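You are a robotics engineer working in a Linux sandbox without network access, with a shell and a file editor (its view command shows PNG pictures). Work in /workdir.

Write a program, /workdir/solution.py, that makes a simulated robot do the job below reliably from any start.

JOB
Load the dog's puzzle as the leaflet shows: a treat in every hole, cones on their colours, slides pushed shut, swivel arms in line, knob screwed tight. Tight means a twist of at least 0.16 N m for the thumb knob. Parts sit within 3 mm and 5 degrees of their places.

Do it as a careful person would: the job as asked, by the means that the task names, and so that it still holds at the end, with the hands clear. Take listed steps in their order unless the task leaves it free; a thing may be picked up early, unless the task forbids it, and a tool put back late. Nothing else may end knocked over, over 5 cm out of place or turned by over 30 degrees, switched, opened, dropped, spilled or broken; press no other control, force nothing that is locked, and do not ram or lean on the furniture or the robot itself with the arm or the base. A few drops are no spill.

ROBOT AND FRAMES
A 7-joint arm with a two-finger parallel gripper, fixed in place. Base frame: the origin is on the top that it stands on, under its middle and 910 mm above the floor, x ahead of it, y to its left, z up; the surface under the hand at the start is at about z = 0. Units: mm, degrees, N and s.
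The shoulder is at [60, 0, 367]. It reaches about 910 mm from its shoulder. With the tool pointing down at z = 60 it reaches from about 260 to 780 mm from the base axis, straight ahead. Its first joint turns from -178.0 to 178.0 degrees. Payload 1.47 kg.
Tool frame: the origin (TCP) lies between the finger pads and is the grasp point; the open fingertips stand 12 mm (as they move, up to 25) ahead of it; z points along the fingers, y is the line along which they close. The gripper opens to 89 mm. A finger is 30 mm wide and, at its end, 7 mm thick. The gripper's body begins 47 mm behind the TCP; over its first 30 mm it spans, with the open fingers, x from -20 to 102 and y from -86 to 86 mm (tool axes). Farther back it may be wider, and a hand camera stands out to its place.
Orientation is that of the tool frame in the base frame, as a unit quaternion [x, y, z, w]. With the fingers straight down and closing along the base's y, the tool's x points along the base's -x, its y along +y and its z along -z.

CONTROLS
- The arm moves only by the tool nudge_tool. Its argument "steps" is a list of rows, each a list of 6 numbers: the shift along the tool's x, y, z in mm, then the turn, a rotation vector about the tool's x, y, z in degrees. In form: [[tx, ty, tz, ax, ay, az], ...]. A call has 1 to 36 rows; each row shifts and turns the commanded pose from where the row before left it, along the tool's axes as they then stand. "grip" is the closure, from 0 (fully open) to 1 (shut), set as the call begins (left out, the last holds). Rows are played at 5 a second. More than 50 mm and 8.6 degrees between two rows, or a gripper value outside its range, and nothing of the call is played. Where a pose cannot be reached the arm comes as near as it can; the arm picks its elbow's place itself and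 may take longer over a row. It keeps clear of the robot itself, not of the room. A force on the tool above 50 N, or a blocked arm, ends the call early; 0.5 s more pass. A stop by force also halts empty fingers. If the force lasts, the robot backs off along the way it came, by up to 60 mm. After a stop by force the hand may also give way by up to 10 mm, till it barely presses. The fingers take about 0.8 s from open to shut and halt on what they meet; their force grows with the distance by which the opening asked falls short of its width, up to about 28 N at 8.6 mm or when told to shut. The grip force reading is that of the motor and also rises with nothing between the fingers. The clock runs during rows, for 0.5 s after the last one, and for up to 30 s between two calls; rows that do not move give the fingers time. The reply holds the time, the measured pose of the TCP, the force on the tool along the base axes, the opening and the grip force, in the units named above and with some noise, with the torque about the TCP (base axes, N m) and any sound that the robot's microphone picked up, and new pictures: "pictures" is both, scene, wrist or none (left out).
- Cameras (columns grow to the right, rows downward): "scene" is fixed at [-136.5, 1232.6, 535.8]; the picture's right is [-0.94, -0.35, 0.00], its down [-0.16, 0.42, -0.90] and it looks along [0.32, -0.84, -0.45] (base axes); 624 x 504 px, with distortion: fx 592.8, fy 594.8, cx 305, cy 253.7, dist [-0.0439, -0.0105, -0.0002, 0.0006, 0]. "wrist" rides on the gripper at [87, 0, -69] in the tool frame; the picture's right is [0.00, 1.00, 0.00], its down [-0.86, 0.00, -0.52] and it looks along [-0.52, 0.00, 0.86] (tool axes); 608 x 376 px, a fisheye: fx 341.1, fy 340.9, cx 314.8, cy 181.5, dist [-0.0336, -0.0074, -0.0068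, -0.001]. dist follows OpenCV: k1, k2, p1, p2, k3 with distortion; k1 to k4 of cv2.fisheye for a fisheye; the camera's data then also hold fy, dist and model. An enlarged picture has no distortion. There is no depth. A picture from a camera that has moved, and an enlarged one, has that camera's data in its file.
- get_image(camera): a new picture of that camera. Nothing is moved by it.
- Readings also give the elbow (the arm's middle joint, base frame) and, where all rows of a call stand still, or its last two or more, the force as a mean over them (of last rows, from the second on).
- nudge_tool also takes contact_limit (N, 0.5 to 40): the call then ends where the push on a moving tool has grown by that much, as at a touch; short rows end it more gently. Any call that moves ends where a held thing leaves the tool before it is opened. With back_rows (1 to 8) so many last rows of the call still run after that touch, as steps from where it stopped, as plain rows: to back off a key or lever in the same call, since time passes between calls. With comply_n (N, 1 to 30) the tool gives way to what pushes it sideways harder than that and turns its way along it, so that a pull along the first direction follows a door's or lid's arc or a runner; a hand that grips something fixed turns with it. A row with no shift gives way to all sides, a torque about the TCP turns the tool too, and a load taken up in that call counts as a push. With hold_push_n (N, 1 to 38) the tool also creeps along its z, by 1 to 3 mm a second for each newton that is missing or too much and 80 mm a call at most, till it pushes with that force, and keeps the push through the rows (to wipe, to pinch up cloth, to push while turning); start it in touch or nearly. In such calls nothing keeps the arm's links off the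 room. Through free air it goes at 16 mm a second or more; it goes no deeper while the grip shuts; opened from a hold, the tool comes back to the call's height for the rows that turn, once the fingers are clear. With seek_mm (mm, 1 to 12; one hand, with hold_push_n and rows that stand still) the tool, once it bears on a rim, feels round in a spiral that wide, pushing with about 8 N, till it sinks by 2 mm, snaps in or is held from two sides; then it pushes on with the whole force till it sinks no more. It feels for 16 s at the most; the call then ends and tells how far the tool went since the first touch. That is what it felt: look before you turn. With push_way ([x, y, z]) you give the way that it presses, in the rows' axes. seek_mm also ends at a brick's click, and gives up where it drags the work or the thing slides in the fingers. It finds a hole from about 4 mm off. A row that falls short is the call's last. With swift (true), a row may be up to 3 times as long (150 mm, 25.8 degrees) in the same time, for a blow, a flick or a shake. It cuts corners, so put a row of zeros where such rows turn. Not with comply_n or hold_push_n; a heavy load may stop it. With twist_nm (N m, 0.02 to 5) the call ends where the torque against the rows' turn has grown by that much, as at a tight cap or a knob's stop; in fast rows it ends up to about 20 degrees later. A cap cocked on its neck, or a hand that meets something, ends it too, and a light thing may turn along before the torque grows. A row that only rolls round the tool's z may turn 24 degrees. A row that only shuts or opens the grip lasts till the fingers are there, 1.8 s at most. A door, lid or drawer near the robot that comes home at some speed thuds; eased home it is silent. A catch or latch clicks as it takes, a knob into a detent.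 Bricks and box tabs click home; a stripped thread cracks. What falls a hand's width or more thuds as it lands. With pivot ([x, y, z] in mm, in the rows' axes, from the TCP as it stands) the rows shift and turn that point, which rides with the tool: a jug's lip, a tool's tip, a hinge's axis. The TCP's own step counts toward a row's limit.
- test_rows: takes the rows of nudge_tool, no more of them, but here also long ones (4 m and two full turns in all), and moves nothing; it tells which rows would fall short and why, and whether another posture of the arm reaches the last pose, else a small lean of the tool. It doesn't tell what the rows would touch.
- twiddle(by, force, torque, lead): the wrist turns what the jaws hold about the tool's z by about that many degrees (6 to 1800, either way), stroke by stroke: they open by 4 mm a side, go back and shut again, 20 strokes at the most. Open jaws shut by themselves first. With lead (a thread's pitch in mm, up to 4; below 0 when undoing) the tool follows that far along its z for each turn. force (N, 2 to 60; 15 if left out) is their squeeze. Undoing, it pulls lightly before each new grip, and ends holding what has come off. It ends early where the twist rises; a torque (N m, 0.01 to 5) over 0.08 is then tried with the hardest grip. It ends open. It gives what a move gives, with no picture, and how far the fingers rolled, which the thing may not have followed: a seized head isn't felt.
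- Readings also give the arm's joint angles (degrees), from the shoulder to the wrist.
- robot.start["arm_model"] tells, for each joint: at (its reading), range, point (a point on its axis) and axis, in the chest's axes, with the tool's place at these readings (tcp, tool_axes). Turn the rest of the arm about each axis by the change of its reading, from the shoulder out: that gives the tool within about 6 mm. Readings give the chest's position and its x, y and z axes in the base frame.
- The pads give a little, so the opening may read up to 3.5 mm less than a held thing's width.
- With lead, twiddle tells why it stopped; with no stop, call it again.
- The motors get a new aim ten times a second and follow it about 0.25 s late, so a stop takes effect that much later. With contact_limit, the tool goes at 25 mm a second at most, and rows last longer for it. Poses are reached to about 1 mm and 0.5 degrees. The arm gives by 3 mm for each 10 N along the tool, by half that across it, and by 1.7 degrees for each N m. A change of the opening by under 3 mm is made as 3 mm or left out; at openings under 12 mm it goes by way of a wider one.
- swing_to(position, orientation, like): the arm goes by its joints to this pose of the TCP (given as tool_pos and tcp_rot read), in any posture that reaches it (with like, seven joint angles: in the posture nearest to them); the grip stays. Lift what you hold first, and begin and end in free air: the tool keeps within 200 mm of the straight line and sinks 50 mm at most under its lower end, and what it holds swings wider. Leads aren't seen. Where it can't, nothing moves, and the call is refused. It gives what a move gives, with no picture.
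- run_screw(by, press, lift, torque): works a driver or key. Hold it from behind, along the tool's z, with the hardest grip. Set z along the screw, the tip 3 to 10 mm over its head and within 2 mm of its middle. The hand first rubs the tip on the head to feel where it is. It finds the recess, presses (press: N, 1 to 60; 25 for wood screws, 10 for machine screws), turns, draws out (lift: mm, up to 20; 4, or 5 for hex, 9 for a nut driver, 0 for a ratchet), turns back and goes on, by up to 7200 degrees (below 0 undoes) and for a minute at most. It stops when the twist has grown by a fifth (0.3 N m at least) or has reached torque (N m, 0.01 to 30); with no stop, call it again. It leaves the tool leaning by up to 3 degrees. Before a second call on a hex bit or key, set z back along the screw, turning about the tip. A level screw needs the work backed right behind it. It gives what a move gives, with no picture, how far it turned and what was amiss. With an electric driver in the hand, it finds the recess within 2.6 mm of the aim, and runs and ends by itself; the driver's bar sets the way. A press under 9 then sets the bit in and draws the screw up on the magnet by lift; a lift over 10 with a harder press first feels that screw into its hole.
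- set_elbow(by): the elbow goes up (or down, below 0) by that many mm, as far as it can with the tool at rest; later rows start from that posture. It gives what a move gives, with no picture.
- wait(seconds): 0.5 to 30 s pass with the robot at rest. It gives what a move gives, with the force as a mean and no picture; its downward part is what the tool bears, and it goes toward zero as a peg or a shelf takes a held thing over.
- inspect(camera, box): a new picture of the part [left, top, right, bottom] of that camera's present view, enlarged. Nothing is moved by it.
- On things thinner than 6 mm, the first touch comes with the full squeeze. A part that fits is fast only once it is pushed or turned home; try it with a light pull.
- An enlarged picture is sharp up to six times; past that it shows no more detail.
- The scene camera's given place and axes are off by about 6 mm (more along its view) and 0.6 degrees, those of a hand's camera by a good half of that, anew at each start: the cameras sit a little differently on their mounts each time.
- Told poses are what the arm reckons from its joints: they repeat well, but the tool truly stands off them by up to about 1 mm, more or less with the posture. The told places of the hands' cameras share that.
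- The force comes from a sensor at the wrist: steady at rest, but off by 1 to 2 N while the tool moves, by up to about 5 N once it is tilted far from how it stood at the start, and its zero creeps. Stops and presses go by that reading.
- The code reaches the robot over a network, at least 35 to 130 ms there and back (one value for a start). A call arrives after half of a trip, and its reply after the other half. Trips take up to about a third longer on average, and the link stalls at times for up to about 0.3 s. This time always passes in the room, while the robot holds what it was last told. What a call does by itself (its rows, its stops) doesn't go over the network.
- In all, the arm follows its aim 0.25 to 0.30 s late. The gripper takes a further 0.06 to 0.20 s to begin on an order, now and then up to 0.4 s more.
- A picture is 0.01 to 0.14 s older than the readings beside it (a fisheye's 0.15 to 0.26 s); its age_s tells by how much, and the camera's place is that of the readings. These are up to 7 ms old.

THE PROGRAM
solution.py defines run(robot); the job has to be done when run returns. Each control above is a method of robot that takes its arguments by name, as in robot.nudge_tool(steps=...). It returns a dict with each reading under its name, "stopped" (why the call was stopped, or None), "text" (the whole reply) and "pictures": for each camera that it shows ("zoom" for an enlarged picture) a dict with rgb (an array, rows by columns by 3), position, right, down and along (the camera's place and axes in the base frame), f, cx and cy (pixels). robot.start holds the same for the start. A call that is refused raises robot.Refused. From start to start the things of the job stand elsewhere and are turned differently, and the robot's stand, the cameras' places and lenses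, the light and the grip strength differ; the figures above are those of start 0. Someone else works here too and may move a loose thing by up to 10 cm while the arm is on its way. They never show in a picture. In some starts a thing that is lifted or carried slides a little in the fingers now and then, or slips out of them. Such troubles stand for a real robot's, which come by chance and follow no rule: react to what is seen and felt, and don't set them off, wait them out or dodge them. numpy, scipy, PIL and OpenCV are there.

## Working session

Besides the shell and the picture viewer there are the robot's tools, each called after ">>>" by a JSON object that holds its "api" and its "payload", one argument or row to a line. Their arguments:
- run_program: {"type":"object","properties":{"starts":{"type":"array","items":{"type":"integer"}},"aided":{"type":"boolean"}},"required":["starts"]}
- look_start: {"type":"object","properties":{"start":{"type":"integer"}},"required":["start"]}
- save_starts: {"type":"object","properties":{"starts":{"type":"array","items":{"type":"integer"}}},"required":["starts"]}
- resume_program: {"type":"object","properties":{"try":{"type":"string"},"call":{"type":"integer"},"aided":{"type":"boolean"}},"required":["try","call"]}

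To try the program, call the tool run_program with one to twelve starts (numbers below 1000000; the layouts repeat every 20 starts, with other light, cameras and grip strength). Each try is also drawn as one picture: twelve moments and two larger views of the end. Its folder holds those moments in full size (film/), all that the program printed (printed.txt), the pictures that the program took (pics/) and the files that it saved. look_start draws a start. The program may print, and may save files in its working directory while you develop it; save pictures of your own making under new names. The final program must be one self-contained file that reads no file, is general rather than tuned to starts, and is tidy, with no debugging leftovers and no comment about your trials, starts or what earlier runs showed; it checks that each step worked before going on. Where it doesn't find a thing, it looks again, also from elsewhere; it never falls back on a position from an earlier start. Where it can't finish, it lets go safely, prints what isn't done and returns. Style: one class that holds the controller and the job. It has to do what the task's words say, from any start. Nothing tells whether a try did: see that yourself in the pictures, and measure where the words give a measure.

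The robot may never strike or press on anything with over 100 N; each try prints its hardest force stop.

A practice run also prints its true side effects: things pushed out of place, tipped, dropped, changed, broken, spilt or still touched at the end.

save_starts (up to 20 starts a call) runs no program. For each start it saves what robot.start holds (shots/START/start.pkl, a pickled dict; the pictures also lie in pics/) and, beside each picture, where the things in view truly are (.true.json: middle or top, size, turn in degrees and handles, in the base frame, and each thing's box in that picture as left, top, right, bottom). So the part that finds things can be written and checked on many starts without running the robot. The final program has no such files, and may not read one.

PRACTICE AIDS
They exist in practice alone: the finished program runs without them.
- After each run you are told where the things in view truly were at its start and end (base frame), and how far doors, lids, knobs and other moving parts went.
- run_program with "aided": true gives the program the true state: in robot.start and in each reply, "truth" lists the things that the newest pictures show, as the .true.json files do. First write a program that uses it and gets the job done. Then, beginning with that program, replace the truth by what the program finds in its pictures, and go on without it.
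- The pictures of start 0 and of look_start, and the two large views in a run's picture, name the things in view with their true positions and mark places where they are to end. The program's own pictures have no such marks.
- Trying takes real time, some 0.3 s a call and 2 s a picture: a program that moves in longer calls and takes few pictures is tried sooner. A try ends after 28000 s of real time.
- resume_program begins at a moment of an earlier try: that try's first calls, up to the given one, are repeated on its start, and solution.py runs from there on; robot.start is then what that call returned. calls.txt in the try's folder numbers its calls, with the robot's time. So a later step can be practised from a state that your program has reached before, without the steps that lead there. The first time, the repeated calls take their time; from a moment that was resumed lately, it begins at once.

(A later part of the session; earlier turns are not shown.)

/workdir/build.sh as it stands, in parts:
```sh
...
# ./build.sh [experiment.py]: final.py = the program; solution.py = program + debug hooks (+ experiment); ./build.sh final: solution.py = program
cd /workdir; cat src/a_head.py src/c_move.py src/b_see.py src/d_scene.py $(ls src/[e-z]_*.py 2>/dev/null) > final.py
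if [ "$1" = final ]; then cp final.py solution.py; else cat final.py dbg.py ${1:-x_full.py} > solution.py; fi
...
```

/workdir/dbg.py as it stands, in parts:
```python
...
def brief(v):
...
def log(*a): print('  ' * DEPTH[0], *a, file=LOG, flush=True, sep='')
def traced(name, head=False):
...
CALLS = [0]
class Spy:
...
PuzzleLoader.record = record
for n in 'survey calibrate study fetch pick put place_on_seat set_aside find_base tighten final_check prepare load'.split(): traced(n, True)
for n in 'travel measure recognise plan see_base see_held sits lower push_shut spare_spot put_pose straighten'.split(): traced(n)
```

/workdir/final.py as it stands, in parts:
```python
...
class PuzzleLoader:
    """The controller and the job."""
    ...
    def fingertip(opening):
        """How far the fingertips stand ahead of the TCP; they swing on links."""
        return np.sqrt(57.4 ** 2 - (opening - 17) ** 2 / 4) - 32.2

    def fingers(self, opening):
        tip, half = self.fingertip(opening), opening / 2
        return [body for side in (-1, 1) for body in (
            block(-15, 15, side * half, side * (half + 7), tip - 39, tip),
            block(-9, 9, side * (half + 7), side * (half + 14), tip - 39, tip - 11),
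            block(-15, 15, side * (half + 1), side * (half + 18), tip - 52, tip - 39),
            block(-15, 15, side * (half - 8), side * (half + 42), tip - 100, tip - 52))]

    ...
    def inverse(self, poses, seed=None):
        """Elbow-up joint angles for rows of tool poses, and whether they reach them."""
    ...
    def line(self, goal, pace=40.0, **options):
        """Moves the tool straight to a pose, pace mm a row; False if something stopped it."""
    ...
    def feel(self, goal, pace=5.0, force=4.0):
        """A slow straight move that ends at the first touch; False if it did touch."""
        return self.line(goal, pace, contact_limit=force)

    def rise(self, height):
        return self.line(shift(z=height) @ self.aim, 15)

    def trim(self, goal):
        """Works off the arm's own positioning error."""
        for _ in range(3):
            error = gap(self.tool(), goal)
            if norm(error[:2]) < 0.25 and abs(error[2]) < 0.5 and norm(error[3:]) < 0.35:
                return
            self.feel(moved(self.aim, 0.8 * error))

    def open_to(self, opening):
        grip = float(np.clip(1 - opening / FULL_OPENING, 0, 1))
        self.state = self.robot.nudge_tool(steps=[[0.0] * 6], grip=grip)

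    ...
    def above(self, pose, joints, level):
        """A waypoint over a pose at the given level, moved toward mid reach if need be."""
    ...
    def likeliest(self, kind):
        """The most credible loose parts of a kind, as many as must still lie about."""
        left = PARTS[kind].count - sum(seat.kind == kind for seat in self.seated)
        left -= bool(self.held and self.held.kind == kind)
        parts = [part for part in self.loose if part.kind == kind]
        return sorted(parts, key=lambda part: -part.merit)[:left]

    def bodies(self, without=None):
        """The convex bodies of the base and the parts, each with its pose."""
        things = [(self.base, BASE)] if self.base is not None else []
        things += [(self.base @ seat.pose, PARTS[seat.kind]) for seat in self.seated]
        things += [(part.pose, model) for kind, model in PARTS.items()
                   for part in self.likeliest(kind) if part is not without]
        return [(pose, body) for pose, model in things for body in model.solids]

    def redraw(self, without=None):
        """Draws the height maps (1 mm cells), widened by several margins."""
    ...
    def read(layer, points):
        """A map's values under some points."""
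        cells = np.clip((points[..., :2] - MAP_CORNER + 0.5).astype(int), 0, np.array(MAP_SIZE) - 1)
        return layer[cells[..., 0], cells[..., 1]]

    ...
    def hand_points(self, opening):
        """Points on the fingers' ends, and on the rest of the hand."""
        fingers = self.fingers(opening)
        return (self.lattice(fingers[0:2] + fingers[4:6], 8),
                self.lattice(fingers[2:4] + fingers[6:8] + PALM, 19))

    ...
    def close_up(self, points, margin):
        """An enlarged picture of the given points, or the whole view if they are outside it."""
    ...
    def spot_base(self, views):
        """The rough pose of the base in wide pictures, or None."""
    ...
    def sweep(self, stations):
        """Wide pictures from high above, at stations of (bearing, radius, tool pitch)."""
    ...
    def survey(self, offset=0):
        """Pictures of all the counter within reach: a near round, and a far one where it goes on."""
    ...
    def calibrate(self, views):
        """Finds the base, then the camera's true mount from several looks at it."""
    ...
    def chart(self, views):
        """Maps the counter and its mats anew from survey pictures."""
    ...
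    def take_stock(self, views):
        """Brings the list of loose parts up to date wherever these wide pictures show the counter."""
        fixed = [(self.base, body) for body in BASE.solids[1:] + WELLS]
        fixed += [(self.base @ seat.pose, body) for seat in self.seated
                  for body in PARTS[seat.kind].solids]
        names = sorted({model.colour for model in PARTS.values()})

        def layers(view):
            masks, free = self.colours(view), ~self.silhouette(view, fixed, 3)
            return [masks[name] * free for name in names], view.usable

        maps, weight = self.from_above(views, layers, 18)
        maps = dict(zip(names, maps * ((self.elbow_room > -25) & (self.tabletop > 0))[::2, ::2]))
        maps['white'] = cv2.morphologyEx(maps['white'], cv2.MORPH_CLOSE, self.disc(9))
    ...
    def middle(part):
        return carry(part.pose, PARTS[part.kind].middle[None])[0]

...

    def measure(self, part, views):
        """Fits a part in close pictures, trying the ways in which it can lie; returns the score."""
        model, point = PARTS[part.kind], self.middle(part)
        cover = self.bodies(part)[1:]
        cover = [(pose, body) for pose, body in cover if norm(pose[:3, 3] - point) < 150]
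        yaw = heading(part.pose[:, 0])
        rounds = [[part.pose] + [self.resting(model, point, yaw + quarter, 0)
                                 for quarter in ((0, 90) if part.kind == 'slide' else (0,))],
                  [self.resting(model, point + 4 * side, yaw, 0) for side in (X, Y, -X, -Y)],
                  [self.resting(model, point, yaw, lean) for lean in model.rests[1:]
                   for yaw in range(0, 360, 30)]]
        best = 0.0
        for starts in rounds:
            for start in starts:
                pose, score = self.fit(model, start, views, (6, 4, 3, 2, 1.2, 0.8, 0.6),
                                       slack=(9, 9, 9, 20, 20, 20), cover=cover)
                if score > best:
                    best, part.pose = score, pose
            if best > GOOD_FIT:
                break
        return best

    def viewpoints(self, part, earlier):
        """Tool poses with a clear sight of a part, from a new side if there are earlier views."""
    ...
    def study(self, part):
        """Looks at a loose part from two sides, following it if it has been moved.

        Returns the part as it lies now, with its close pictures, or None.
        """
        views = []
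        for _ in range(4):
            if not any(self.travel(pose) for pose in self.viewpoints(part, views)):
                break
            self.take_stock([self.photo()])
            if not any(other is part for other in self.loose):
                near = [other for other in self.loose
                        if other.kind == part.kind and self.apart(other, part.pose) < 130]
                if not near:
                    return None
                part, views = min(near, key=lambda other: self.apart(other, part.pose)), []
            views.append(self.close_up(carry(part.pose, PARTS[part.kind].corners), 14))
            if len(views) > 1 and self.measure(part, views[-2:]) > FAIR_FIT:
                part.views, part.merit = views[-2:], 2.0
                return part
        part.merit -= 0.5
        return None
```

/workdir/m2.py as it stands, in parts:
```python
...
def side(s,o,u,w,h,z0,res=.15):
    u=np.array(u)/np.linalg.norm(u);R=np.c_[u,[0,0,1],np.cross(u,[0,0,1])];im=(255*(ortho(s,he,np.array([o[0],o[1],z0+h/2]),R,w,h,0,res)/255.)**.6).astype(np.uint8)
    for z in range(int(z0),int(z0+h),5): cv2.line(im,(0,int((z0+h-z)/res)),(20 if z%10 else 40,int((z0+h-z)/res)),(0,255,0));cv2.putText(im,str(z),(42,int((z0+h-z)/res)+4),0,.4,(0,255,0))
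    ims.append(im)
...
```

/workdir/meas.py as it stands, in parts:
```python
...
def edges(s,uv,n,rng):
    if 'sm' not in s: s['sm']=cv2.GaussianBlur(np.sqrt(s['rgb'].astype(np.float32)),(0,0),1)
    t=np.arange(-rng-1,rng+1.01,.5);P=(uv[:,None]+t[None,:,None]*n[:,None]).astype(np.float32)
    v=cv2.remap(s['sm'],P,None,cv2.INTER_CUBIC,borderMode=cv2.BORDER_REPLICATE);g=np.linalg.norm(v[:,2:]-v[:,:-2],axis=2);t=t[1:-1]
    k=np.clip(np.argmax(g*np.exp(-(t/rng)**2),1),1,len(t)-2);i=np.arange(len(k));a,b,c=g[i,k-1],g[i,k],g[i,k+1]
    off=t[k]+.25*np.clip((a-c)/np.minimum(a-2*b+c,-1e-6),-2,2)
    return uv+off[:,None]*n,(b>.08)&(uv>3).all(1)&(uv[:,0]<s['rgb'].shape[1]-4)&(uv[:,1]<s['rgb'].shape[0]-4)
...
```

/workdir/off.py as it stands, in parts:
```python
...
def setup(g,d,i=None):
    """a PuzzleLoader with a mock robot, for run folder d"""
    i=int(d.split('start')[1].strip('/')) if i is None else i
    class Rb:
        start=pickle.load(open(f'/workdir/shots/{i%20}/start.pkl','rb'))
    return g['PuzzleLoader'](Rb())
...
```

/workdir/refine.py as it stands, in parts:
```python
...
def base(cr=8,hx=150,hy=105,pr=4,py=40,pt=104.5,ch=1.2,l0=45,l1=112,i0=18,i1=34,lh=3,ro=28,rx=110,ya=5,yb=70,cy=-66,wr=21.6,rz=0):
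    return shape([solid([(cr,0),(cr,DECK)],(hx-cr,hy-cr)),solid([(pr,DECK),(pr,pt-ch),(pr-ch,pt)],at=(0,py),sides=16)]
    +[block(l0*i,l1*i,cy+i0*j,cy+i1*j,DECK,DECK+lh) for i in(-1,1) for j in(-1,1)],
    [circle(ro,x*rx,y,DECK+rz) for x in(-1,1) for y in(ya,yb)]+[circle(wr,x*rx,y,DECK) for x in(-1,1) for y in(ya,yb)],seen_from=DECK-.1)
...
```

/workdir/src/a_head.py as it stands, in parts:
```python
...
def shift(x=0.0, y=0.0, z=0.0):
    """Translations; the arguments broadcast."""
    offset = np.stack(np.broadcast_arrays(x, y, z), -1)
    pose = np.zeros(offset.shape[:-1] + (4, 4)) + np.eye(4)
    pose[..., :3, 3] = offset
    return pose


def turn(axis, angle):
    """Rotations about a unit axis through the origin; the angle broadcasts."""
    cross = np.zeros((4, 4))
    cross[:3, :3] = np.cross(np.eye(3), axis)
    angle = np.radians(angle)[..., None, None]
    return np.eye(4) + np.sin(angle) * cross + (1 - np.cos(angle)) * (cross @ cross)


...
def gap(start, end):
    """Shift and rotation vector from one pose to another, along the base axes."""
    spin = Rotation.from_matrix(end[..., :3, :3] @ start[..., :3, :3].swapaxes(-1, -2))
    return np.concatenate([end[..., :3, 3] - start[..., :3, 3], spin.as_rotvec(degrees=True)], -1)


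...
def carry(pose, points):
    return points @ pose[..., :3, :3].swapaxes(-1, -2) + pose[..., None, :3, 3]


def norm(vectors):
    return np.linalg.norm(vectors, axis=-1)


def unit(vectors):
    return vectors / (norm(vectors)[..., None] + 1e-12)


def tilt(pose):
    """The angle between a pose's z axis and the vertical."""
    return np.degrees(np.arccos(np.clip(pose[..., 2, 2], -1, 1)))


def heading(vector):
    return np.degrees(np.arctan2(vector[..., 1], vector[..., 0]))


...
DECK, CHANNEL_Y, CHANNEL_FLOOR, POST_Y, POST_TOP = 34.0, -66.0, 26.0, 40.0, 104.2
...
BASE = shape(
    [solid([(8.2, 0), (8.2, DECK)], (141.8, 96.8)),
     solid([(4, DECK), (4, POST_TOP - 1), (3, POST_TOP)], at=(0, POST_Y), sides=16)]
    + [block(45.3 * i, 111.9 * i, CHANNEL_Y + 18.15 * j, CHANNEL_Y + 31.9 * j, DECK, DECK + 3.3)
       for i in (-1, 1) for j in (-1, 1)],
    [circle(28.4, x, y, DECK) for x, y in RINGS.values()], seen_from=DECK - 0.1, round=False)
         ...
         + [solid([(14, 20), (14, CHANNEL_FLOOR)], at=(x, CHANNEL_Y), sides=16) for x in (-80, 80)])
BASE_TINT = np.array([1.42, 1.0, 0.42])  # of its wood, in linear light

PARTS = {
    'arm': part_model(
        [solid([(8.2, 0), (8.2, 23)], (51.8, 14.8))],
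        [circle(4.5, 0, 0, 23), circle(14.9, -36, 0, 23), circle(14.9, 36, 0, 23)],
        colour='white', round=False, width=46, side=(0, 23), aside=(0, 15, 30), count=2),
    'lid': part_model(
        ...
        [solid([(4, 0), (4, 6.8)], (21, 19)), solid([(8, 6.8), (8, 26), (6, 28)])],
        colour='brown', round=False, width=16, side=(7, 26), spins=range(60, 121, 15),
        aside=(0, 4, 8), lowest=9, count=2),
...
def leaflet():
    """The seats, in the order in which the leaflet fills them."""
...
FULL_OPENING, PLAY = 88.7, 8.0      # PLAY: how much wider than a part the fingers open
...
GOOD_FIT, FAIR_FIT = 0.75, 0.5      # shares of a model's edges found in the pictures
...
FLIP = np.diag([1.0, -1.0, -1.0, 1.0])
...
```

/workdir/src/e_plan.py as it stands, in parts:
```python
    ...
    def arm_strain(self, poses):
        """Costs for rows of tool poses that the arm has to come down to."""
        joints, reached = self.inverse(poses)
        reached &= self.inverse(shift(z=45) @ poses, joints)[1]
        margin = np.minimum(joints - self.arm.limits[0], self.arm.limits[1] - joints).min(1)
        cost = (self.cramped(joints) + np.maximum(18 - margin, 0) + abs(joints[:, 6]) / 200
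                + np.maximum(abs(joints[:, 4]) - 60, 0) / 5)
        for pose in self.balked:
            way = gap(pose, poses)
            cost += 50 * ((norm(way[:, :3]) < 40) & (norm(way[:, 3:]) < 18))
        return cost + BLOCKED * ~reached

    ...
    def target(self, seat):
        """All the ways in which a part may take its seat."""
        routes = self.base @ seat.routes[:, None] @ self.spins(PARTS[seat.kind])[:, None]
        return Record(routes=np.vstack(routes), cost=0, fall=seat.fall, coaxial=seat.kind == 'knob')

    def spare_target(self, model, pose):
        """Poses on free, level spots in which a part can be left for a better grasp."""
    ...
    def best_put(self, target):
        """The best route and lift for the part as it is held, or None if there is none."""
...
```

```bash
cd /workdir && cat > src/f_job.py <<'E'

    # ---------------------------------------------------------------- checking

    def holding(self):
        """Whether the fingers have stopped at the width of the part that they should hold."""
        if self.held is None:
            return False
        model = PARTS[self.held.kind]
        return 0.7 - model.squeeze < self.state['gripper_width'] - model.width < 2.5

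    def see_held(self):
        """Measures where the part sits in the fingers."""
        if not self.holding():
            return False
        model, tool = PARTS[self.held.kind], self.tool()
        view = self.close_up(carry(tool @ self.held.offset, model.corners), 10)
        view.hand = view.hand[:-len(model.solids)]
        pads = shift(z=self.fingertip(model.width) - 6)
        best, offset = 0.0, self.held.offset
        for angle, slip in ((0, 0), (0, 6), (12, 0), (-12, 0), (28, 3), (-28, 3), (0, -6), (0, 12)):
            start = shift(z=slip) @ pads @ turn(Y, angle) @ np.linalg.inv(pads) @ offset
            pose, score = self.fit(model, tool @ start, [view], (4, 3, 2, 1.2, 0.8, 0.5),
                                   slack=(4, 1, 4, 1, 8, 1), axes=tool[:3, :3])
            if score > max(best, FAIR_FIT):
                best, self.held.offset = score, np.linalg.inv(tool) @ pose
            if best > GOOD_FIT:
                break
        return best > 0

    def seated_bodies(self, without=None):
        return [(self.base @ seat.pose, body) for seat in self.seated if seat is not without
                for body in PARTS[seat.kind].solids]

    def see_base(self):
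        """Measures the base's pose from where the hand is; False if it isn't where it was."""
        self.lens.tool = self.tool()
        points = carry(self.base, BASE.edges[:, :3])
        eye = self.eye(self.lens)
        ahead = unit(points - eye[:3, 3]) @ eye[:3, 2]
        view = self.close_up(points[ahead >= min(0.78, np.quantile(ahead, 0.7))], 5)
        level = shift(*self.base[:3, 3]) @ turn(Z, heading(self.base[:, 0]))
        pose, score = self.fit(BASE, level, [view], (4, 3, 2, 1.2, 0.8),
                               slack=(5, 5, 2, 0.05, 0.05, 3), cover=self.seated_bodies())
        if score > FAIR_FIT:
            self.base = pose
        return score > FAIR_FIT

    def find_base(self):
        """Finds the base anew from high above."""
        bearing = heading(self.base[:3, 3] - self.shoulder)
        views = self.sweep((bearing + side, 400, 8) for side in (-20, 0, 20))
        rough = self.spot_base(views) if views else None
        if rough is not None:
            cover = [(rough @ np.linalg.inv(self.base) @ pose, body)
                     for pose, body in self.seated_bodies()]
            pose, score = self.fit(BASE, rough, views, (10, 8, 5, 3, 2, 1.5),
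                                   slack=(30, 30, 0.5, 0.05, 0.05, 10), cover=cover)
            if score > 0.8 * FAIR_FIT:
                self.base = pose
                self.redraw()

    def see_seat(self, seat):
        """How far a part is off its seat (shift and turn), or None if it isn't seen there."""
        model, pose = PARTS[seat.kind], self.base @ seat.pose
        shown = min(seat.rim - seat.pose[2, 3], model.side[1]) - 1.5
        upper = Record(**{**vars(model), 'edges': model.edges[model.edges[:, 2] > shown]})
        cover = [(self.base, body) for body in BASE.solids[1:]] + self.seated_bodies(seat)
        view = self.close_up(carry(pose, model.corners), 10)
        found, score = self.fit(upper, pose, [view], (4, 3, 2, 1.2, 0.8, 0.6),
                                slack=(4, 4, 2, 2, 2, 6), cover=cover)
        return gap(pose, found) if score > FAIR_FIT else None

    def sits(self, seat):
        """Whether a part is seen in its seat, from here or else from two other sides."""
        probe, views = Record(kind=seat.kind, pose=self.base @ seat.pose), []
        for look in range(3):
            if look and not (any(self.travel(pose) for pose in self.viewpoints(probe, views))
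                             and self.see_base()):
                continue
            views.append(Record(tool=self.tool(), mount=self.lens.mount))
            off = self.see_seat(seat)
            play = 5.5 if seat.kind == 'treat' else 2.5
            if off is not None and norm(off[:2]) < play and abs(off[2]) < 2.5 and norm(off[3:5]) < 5:
                return True
        return False

    # ---------------------------------------------------------------- handling parts

    def approach(self, goal):
        """Takes the hand to a pose near its work, and notes the pose if it can't be had."""
        way = gap(self.aim, goal)
        near = norm(way[:2]) < 12 and norm(way[3:]) < 12
        arrived = self.feel(goal, force=8) if near else self.travel(goal)
        if not arrived and (self.held is None or self.holding()):
            self.balked.append(goal)
        return arrived

    def lower(self, goal, press=0.0):
        """Feels down to a tool pose, and by press mm beyond; whether it got there."""
        if self.aim[2, 3] - goal[2, 3] < 20 or self.feel(shift(z=12) @ goal, 4, 5):
            self.feel(shift(z=-press) @ goal, 2, 4)
        return self.tool()[2, 3] - goal[2, 3] < 2.5

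    def pick(self, part, plan):
        """Grasps a part as planned and lifts it."""
        model, hold = PARTS[part.kind], plan.spin @ plan.hold
        tips = carry(part.pose @ hold, self.hand_points(model.width)[0])
        hover = shift(z=carry(part.pose, model.corners)[:, 2].max() - tips[:, 2].min() + 22)
        self.open_to(model.width + PLAY)
        if not self.approach(hover @ part.pose @ hold):
            return False
        view = self.close_up(carry(part.pose, model.corners), 12)
        pose, score = self.fit(model, part.pose, [view], (4, 3, 2, 1.2, 0.8, 0.6),
                               slack=(4, 4, 0.5, 0.1, 0.1, 0.1 if model.round else 3),
                               cover=self.neighbours(part))
        if score < FAIR_FIT:
            return False
        if not (self.approach(hover @ pose @ hold) and self.lower(pose @ hold)):
            self.balked.append(pose @ hold)
            self.line(hover @ pose @ hold, 15)
            return False
        self.open_to(model.width - model.squeeze)
        self.held = Record(kind=part.kind, offset=np.linalg.inv(plan.hold))
        if not self.holding():
            self.let_go()
            return False
        self.loose = [other for other in self.loose if other is not part]
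        self.redraw()
        self.rise(45)
        return True

    def let_go(self):
        self.open_to(PARTS[self.held.kind].width + PLAY - 1)
        self.held = None
        self.rise(45)

    def carrying(self, pose, height=None):
        """The tool pose that puts the held part in a pose, or over it with its foot at a height."""
        if height is not None:
            foot = carry(pose, PARTS[self.held.kind].corners)[:, 2].min()
            pose = shift(z=max(height - foot, 3)) @ pose
        return pose @ np.linalg.inv(self.held.offset)

    def line_up(self, seat):
        """Brings the held part over its seat, measuring both; returns its route, or None."""
        route = self.best_put(self.target(seat))
        if route is None:
            return None
        low = self.carrying(route[0], seat.rim + 18)
        stops = [low]
        if norm(gap(self.aim, low)[:3]) > 40:
            joints = self.inverse(low[None])[0][0]
            stops[:0] = [pose for pose, _ in self.above(low, joints, low[2, 3] + POST_TOP - seat.rim)]
        for stop in stops:
            if not self.approach(stop):
                return None
            if not self.see_base():
                self.find_base()
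                return None
        self.redraw()
        if not self.see_held():
            return None
        route = self.best_put(self.target(seat))
        if route is None or norm(gap(self.aim, self.carrying(route[0]))[3:]) > 6:
            return None
        return route

    def place(self, seat):
        """Brings the held part home and lets go of it; False if it was lost or is still held."""
        offsets = [(0, 0), (0, 0), (0, 0.8), (0, -0.8), (0.9, 0), (-0.9, 0), (0, 1.6), (0, -1.6)]
        for _ in range(len(offsets) + 3):
            if not (offsets and self.holding()):
                break
            route = self.line_up(seat)
            if route is None:
                continue
            entry = shift(*self.base[:3, :2] @ offsets.pop(0)) @ route[0]
            over = self.carrying(entry, seat.rim + 3)
            if self.approach(over):
                self.trim(over)
                drift = shift(*self.aim[:2, 3] - over[:2, 3])
                press = {'treat': 0, 'knob': 4}.get(seat.kind, 1)
                if self.lower(drift @ self.carrying(entry), press) and self.holding():
                    if seat.kind == 'slide':
                        self.push_shut(route)
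                    elif seat.kind == 'knob':
                        return self.tighten()
                    self.let_go()
                    return True
            self.line(self.carrying(entry, seat.rim + 18), 8)
        return False

    def push_shut(self, route):
        """Pushes a slide along its channel by its knob, the fingers loose round it."""
        way = (route[-1] - route[0])[:3, 3] * [1, 1, 0]
        self.open_to(PARTS['slide'].width + 5)
        slack = 2.5 / abs(unit(way) @ self.aim[:3, 1])
        end = shift(*way + (slack + 1.5) * unit(way) + Z) @ self.aim
        if self.feel(shift(*-8 * unit(way)) @ end, 5, 8):
            self.feel(end, 1, 4)
        self.feel(shift(*-slack * unit(way)) @ self.aim, 2)

    def tighten(self):
        """Screws the knob down till it takes the twist; whether it did, at the thread's end."""
        turned = 0
        for angle in (360, 720, 720, 720, 720, 720):
            self.state = self.robot.twiddle(by=angle, force=20, torque=KNOB_TWIST, lead=KNOB_LEAD)
            self.aim = self.tool()
            turned += abs(self.state['fingers rolled'])
            if 'torque asked' in (self.state['stopped'] or ''):
                break
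        tight = 'torque asked' in (self.state['stopped'] or '')
        self.held = None
        self.rise(45)
        return tight

    def set_aside(self):
        """Sets the held part down on a free spot; it is then a loose part again."""
        model = PARTS[self.held.kind]
        for _ in range(4):
            self.see_held()
            if not self.holding():
                break
            route = self.best_put(self.spare_target(model, self.aim @ self.held.offset))
            if route is None:
                break
            goal = self.carrying(route[0])
            if self.approach(shift(z=40) @ goal) and self.see_held():
                if norm(gap(goal, self.carrying(route[0]))[3:]) < 6:
                    if self.lower(self.carrying(route[0]), 1.5):
                        self.loose.append(Record(kind=self.held.kind, pose=route[0], merit=2.0, misses=0))
                        self.let_go()
                        self.redraw()
                        return True
                    self.balked.append(goal)
                    self.rise(40)
        return False

    # ---------------------------------------------------------------- the job

    def look_round(self, offset):
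        """Surveys the counter anew and lists the loose parts."""
        self.open_to(FULL_OPENING)
        views = self.survey(offset)
        if self.base is None and not self.calibrate(views):
            self.base = None
            return False
        self.loose = []
        self.chart(views)
        self.take_stock(views)
        return True

    def fetch(self, kind):
        """A loose part of that kind, measured closely, or None."""
        for offset in (None, 20, 10):
            if offset is not None:
                self.look_round(offset)
            for _ in range(3):
                parts = [part for part in self.likeliest(kind) if part.merit > 0.6]
                if not parts:
                    break
                part = self.study(max(parts, key=lambda part: part.merit - part.misses))
                if part is not None:
                    return part
        return None

    def fill(self, seat):
        """Fills one seat, beginning anew after each mishap."""
        for _ in range(9):
            if self.held is None:
                part = self.fetch(seat.kind)
                if part is None:
                    return False
                plan = self.plan(part, seat)
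                if plan is None or not self.pick(part, plan):
                    part.misses += 0.5
                    continue
            if plan.direct and self.place(seat):
                if self.sits(seat):
                    return True
            elif self.holding() and self.set_aside():
                continue
            if not self.holding():
                self.held = None
                self.look_round(0)
        return False

    def withdraw(self):
        """Sets down what the hand holds and takes the hand clear."""
        if self.holding():
            self.set_aside()
        self.sweep([(heading(self.aim[:3, 3] - self.shoulder), 440, 12)])

    def load(self):
        seats = list(leaflet())
        try:
            self.line(shift(z=420 - self.aim[2, 3]) @ self.aim)
            if any(self.look_round(offset) for offset in (0, 20)):
                for seat in seats:
                    if not self.fill(seat):
                        break
                    self.seated.append(seat)
                    self.redraw()
        except self.robot.Refused as refusal:
            print('The robot refused a move:', refusal)
        self.withdraw()
        done = [seat.name for seat in self.seated]
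        undone = [seat.name for seat in seats if seat.name not in done]
        print('Not done: ' + ', '.join(undone) if undone else 'The puzzle is loaded.')


def run(robot):
    PuzzleLoader(robot).load()
E
python - <<'E'
s=open('src/a_head.py').read()
s=s.replace("BASE_TINT = ","KNOB_TWIST, KNOB_LEAD = 0.25, 1.25      # N m, with a margin over the 0.16 asked for; mm a turn\nBASE_TINT = ")
s=s.replace("width=16, side=(7, 26), spins","width=16, squeeze=3.7, side=(7, 26), spins")
open('src/a_head.py','w').write(s)
s=open('src/e_plan.py').read()
s=s.replace("(norm(way[:, :3]) < 40)","(norm(way[:, :2]) < 30)")
open('src/e_plan.py','w').write(s)
s=open('src/d_scene.py').read()
s=s.replace("""        fixed += [(self.base @ seat.pose, body) for seat in self.seated
                  for body in PARTS[seat.kind].solids]
""","""        fixed += self.seated_bodies()
""")
s=s.replace("""        cover = self.bodies(part)[1:]
        cover = [(pose, body) for pose, body in cover if norm(pose[:3, 3] - point) < 150]
        yaw = heading(part.pose[:, 0])
""","""        cover, yaw = self.neighbours(part), heading(part.pose[:, 0])
""")
s=s.replace("""                    best, part.pose = score, pose
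""","""                    best, part.pose = score, self.settled(model, pose)
""")
s=s.replace("""    def measure(self, part, views):""","""    def neighbours(self, part):
        \"\"\"The bodies that may hide some of a loose part.\"\"\"
        return [(pose, body) for pose, body in self.bodies(part)
                if body in BASE.solids[:0] or norm(pose[:3, 3] - part.pose[:3, 3]) < 230]

    @staticmethod
    def settled(model, pose):
        \"\"\"A measured pose made level if it nearly is; a round part gets a level y axis.\"\"\"
        if tilt(pose) < (6 if model.round else 2):
            attitude = turn(Z, heading(pose[:, 0]))
        elif model.round:
            attitude = turn(Z, heading(pose[:, 2])) @ turn(Y, tilt(pose))
        else:
            return pose
        return shift(*carry(pose, model.middle[None])[0]) @ attitude @ shift(*-model.middle)

    def measure(self, part, views):""").replace("if body in BASE.solids[:0] or norm","if norm")
s=s.replace("part.views, part.merit = views[-2:], 2.0","part.merit = 2.0")
s=s.replace("""        part.merit -= 0.5
        return None""","""        part.merit = min(part.merit, 1.5) - 0.6
        return None""")
open('src/d_scene.py','w').write(s)
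s=open('dbg.py').read()
s=s[:s.index("for n in 'survey calibrate")]+"""for n in 'look_round calibrate study fill pick place set_aside find_base tighten final_check sits line_up'.split(): traced(n, True)
for n in 'measure plan see_base see_held see_seat lower push_shut best_put'.split(): traced(n)
_fit = PuzzleLoader.fit
def fit(self, model, pose, views, *a, **k):
    r = _fit(self, model, pose, views, *a, **k)
    import sys
    who = sys._getframe(1).f_code.co_name
    if who not in ('recognise', 'measure'): log(f'fit {who} {brief(views)} {r[1]:.2f} d{gap(pose, r[0])}')
    return r
PuzzleLoader.fit = fit
_travel = PuzzleLoader.travel
def travel(self, goal):
    r = _travel(self, goal)
    if not r: log('travel failed ', brief(goal))
    return r
PuzzleLoader.travel = travel
_plan = PuzzleLoader.plan
def plan(self, part, seat):
    pickle.dump(dict(room=self.elbow_room[::2,::2].astype(np.float16), ground=self.ground.astype(np.uint8), top=self.tabletop, loose=[vars(p) for p in self.loose], i=[p is part for p in self.loose].index(True), base=self.base, seat=seat.name, balked=self.balked), gzip.open(f'p{CALLS[0]:04d}.pkl', 'wb'))
    return _plan(self, part, seat)
PuzzleLoader.plan = plan
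import gzip
"""
open('dbg.py','w').write(s)
E
cat > x_full.py <<'E'


def run(robot):
    c = PuzzleLoader(Spy(robot))
    try: c.load()
    except Exception: log(traceback.format_exc()); print('CRASH', traceback.format_exc()[-300:])
    print(c.state['t'], 's', CALLS[0], 'calls', round(time.process_time()), 'cpu')
E
./build.sh
cat > t6.py <<'E'
from off import *
exec(open('final.py').read());G=globals()
d='runs/010_start6';c=setup(G,d);view(G,c,d,30);b=c.base
V=[view(G,c,d,n,True) for n in range(1,19)];c.chart(V)
R=pickle.load(open(d+'/res.pkl','rb'))
c.loose=[Record(kind=r['kind'],pose=c.settled(PARTS[r['kind']],r['pose']),merit=2,misses=0) for r in R]
print([len(x) for x in c.hand_points(30)])
def desc(p): return f'{p[:3,3]} y{heading(p[:,0]):.0f} t{tilt(p@FLIP):.0f}'
for seat in leaflet():
    part=c.likeliest(seat.kind)[0];t=time.time();p=c.plan(part,seat);t=time.time()-t
    tip=(p.hold@shift(z=c.fingertip(PARTS[part.kind].width)))[:3,3]
    c.loose=[x for x in c.loose if x is not part];c.held=Record(kind=part.kind,offset=np.linalg.inv(p.hold));c.redraw();c.aim=part.pose@p.spin@p.hold
    r=c.best_put(c.target(seat))
    print(seat.name[:22].ljust(22),f'{p.cost:.0f} {t:.1f}s',p.direct,'tip',tip,'pick',desc(c.aim),'put',r is not None and desc(c.carrying(r[0])))
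    c.held=None;c.seated.append(seat)
E
python t6.py
```

```text
[200, 528]
treat under the blue c 24 0.7s True tip [-8.  0.  8.] pick [456.84 293.6   33.54] y-167 t10 put [321.59  21.79  62.21] y-88 t10
treat under the green  26 0.7s True tip [0. 0. 6.] pick [469.   354.06  32.45] y-172 t10 put [385.68  15.93  62.22] y-103 t10
treat under the yellow 18 0.6s True tip [0. 0. 6.] pick [301.11 344.39  31.39] y60 t0 put [379.84 240.07  60.  ] y62 t0
treat under the red co 18 0.6s True tip [0. 0. 6.] pick [236.08 369.28  31.69] y65 t0 put [314.87 238.05  60.  ] y62 t0
treat under the left s 31 0.6s True tip [0. 0. 6.] pick [262.79 657.17  41.95] y132 t0 put [244.83 205.87  51.95] y-178 t0
treat under the right  42 1.4s True tip [-8.  0. 10.] pick [195.81 580.78  44.54] y82 t20 put [250.41  45.96  56.43] y2 t20
left slide             10 1.3s True tip [ 0.  0. 16.] pick [ 475.45 -276.43   40.17] y-92 t10 put [250.59 143.18  65.98] y32 t10
right slide            18 1.4s True tip [ 0.  0. 18.] pick [474.26 -36.56  43.29] y-57 t10 put False
blue cone              5 1.1s True tip [ 0.  0. 18.] pick [427.06 634.25  54.73] y-64 t10 put [323.89  14.62  64.46] y-58 t10
green cone             6 1.1s True tip [ 4.  0. 18.] pick [507.37 593.92  44.39] y37 t10 put [386.55  20.12  64.44] y17 t10
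yellow cone            2 1.2s True tip [ 0.  0. 14.] pick [287.41 454.52  50.32] y62 t0 put [379.85 240.06  61.03] y62 t0
red cone               2 1.1s True tip [ 0.  0. 14.] pick [ -1.49 444.72  39.32] y105 t0 put [314.88 238.04  61.06] y167 t0
lower swivel arm       19 0.2s True tip [30.  0. 10.] pick [ 204.88 -144.84   40.76] y-90 t20 put [354.46  91.21  65.  ] y-88 t20
left treat in the lowe 27 0.6s True tip [-2.5  0.   6. ] pick [141.26 734.9   31.88] y86 t10 put [353.74 171.84  85.04] y-103 t10
right treat in the low 22 0.6s True tip [-5.  0.  6.] pick [ 75.56 298.98  31.81] y83 t0 put [354.56  88.19  82.85] y92 t0
upper swivel arm       6 0.2s True tip [ 0.  0. 10.] pick [ 398.95 -126.12   43.95] y-15 t0 put [353.29 129.15  89.44] y-88 t0
left treat in the uppe 21 0.6s True tip [0. 0. 6.] pick [ 72.92 369.41  31.88] y81 t0 put [352.18 165.13 105.85] y77 t0
right treat in the upp 21 0.5s True tip [0. 0. 6.] pick [ 42.39 602.25  30.87] y90 t0 put [354.41  93.16 105.85] y92 t0
lid                    6 0.1s True tip [0. 0. 4.] pick [ 296.98 -267.71   36.55] y-96 t9 put [353.3  129.13 106.44] y-88 t0
knob                   3 0.6s True tip [0. 0. 4.] pick [ 114.76 -271.71   28.87] y56 t0 put [353.31 129.11 130.16] y62 t0
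```

>>> {"api": "run_program", "payload": {
  "starts": [6]
}}

```text
start 6: the program ran to its end; ended at 1042 s after 899 calls; force stops 0; side effects: dp treat5 is still touched; dp treat8 is still touched; picture: runs/011_start6/film.png
truly, at the start (base frame, mm): dog puzzle base middle [313.0, 128.0, 52.0], turned -89.0 degrees; dog treat middle [42.0, 601.0, 8.0], turned 11.0 degrees; dog treat middle [73.0, 369.0, 8.0], turned -9.0 degrees; dog treat middle [141.0, 741.0, 8.0], turned -29.0 degrees; dog treat middle [77.0, 303.0, 8.0], turned 55.0 degrees; dog treat middle [302.0, 344.0, 8.0], turned -51.0 degrees; dog treat middle [474.0, 354.0, 8.0], turned -142.0 degrees; dog treat middle [263.0, 657.0, 18.0], turned 117.0 degrees; dog treat middle [236.0, 369.0, 8.0], turned -75.0 degrees; dog treat middle [196.0, 580.0, 18.0], turned -132.0 degrees; dog treat middle [454.0, 292.0, 8.0], turned 68.0 degrees; red cone middle [-2.0, 444.0, 25.0], turned -136.0 degrees; yellow cone middle [288.0, 454.0, 35.0], turned -103.0 degrees; green cone middle [508.0, 594.0, 25.0], turned 113.0 degrees; blue cone middle [426.0, 638.0, 35.0], turned 8.0 degrees; slide cover middle [476.0, -272.0, 14.0], turned 148.0 degrees
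truly, at the end (base frame, mm): dog puzzle base middle [313.0, 128.0, 52.0], turned -89.0 degrees; dog treat middle [351.0, 163.0, 62.0], turned -66.0 degrees; dog treat middle [123.0, 429.0, 419.0], turned 129.0 degrees; dog treat middle [125.0, 438.0, 406.0], turned 158.0 degrees; red cone middle [316.0, 238.0, 49.0], turned 143.0 degrees; yellow cone middle [380.0, 239.0, 49.0], turned -111.0 degrees; green cone middle [386.0, 19.0, 49.0], turned -171.0 degrees; blue cone middle [321.0, 18.0, 49.0], turned 19.0 degrees; slide cover middle [248.0, 45.0, 40.0], turned -89.0 degrees; slide cover middle [244.0, 207.0, 40.0], turned -89.0 degrees; swivel arm middle [353.0, 128.0, 46.0], turned -88.0 degrees; swivel cover middle [297.0, -265.0, 15.0], turned -97.0 degrees; thumb knob middle [115.0, -273.0, 12.0], turned 140.0 degrees
Not done: left treat in the lower arm, right treat in the lower arm, upper swivel arm, left treat in the upper arm, right treat in the upper arm, lid, knob
1041.8 s 898 calls 89 cpu
```

```bash
cd /workdir && grep -n "fill" runs/011_start6/log.txt | cut -c1-100; awk '/>fill treat under the blue/,/<fill/' runs/011_start6/log.txt | cut -c1-190
```

```text
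7:>fill treat under the blue cone @52.9 #40
52:<fill -> True (5.0)
53:>fill treat under the green cone @109.8 #85
82:<fill -> True (2.3)
83:>fill treat under the yellow cone @146.6 #115
112:<fill -> True (2.3)
113:>fill treat under the red cone @181.8 #144
142:<fill -> True (2.7)
143:>fill treat under the left slide @218.0 #173
172:<fill -> True (2.4)
173:>fill treat under the right slide @249.2 #200
202:<fill -> True (3.5)
203:>fill left slide @284.4 #228
234:<fill -> True (3.7)
235:>fill right slide @326.2 #260
267:<fill -> True (3.1)
268:>fill blue cone @365.0 #290
299:<fill -> True (3.2)
300:>fill green cone @405.3 #321
329:<fill -> True (3.5)
330:>fill yellow cone @449.2 #351
359:<fill -> True (3.0)
360:>fill red cone @480.9 #377
390:<fill -> True (2.9)
391:>fill lower swivel arm @516.6 #405
429:<fill -> True (2.2)
430:>fill left treat in the lower arm @559.8 #442
1005:<fill -> False (40.9)
>fill treat under the blue cone @52.9 #40
  >study {kind=treat pose=<[264.6 659.8   9.9] y0.2 t1.0> merit=1.57} @52.9 #40
    measure {kind=treat pose=<[264.6 659.8   9.9] y0.2 t1.0> merit=1.57} [v20,v22] -> 0.98 (0.1)
  <study -> {kind=treat pose=<[263.1 657.6  11.2] y-7.1 t0.0> merit=2.00} (1.4)
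  plan {kind=treat pose=<[263.1 657.6  11.2] y-7.1 t0.0> merit=2.00} treat under the blue cone -> {cost=23.21 hold=<[ 4.4  0.  30.8] y0.0 t10.0> direct=True} (0.7)
  >pick {kind=treat pose=<[263.1 657.6  11.2] y-7.1 t0.0> merit=2.00} {cost=23.21 hold=<[ 4.4  0.  30.8] y0.0 t10.0> direct=True} @63.3 #46
    . #47 nudge_tool g=0.66 [323.3, 611.9, 221.0] F[0.2, -0.1, 0.0] w30.4 0.1N   
    fit pick [v23] 0.49 d[-1.7 -1.1 -0.   0.  -0.   0. ]
  <pick -> False (0.3)
  >study {kind=treat pose=<[236.3 368.    0.2] y0.1 t0.2> merit=1.57} @73.7 #51
    measure {kind=treat pose=<[236.3 368.    0.2] y0.1 t0.2> merit=1.57} [v25,v27] -> 0.98 (0.1)
  <study -> {kind=treat pose=<[236.5 370.1   0.1] y5.5 t0.0> merit=2.00} (1.2)
  plan {kind=treat pose=<[236.5 370.1   0.1] y5.5 t0.0> merit=2.00} treat under the blue cone -> {cost=22.41 hold=<[ 0.   0.  31.1] y0.0 t0.0> direct=True} (0.6)
  >pick {kind=treat pose=<[236.5 370.1   0.1] y5.5 t0.0> merit=2.00} {cost=22.41 hold=<[ 0.   0.  31.1] y0.0 t0.0> direct=True} @79.4 #58
    . #59 nudge_tool g=0.66 [208.3, 344.4, 153.6] F[0.7, -0.1, 0.1] w30.4 0.0N   
    fit pick [v28] 0.99 d[ 0.2 -0.1 -0.3  0.  -0.  -0. ]
    lower <[236.7 370.   30.9] y65.5 t0.0> -> True (0.0)
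    . #65 nudge_tool g=0.78 [236.7, 370.7, 30.7] F[0.3, 0.2, 0.2] w21.2 3.7N   
  <pick -> True (0.1)
  >place treat under the blue cone @91.5 #66
    >line_up treat under the blue cone @91.5 #66
      best_put {cost=0} -> arr(1, 4, 4) (0.0)
      fit see_base [v29] 0.93 d[ 0.4 -0.6 -0.  -0.  -0.   0. ]
      see_base  -> True (0.0)
      fit see_base [v30] 0.95 d[-0.8  0.3 -0.7 -0.  -0.  -0.1]
      see_base  -> True (0.0)
      fit see_held [v31] 0.98 d[-1.1 -2.  -0.9 -0.1  0.1 -0. ]
      see_held  -> True (0.1)
      best_put {cost=0} -> arr(1, 4, 4) (0.0)
    <line_up -> None (0.3)
    >line_up treat under the blue cone @98.4 #72
      best_put {cost=0} -> arr(1, 4, 4) (0.0)
      fit see_base [v32] 0.95 d[-0.7 -0.4  0.4 -0.  -0.   0. ]
      see_base  -> True (0.0)
      fit see_held [v33] 0.98 d[-0.3 -0.2 -0.1 -0.   0.1 -0. ]
      see_held  -> True (0.1)
      best_put {cost=0} -> arr(1, 4, 4) (0.0)
    <line_up -> arr(1, 4, 4) (0.3)
    lower <[321.4  19.4  60.1] y46.5 t0.2> 0 -> True (0.0)
    . #83 nudge_tool g=0.67 [321.8, 19.6, 59.8] F[0.3, 0.1, -0.2] w28.9 0.1N   
  <place -> True (0.6)
  >sits treat under the blue cone @109.8 #84
    fit see_seat [v34] 0.95 d[ 0.6  0.6  1.6 -0.3  0.3 -0. ]
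    see_seat treat under the blue cone -> [ 0.6  0.6  1.6 -0.3  0.3 -0. ] (0.1)
  <sits -> True (0.1)
<fill -> True (5.0)
```

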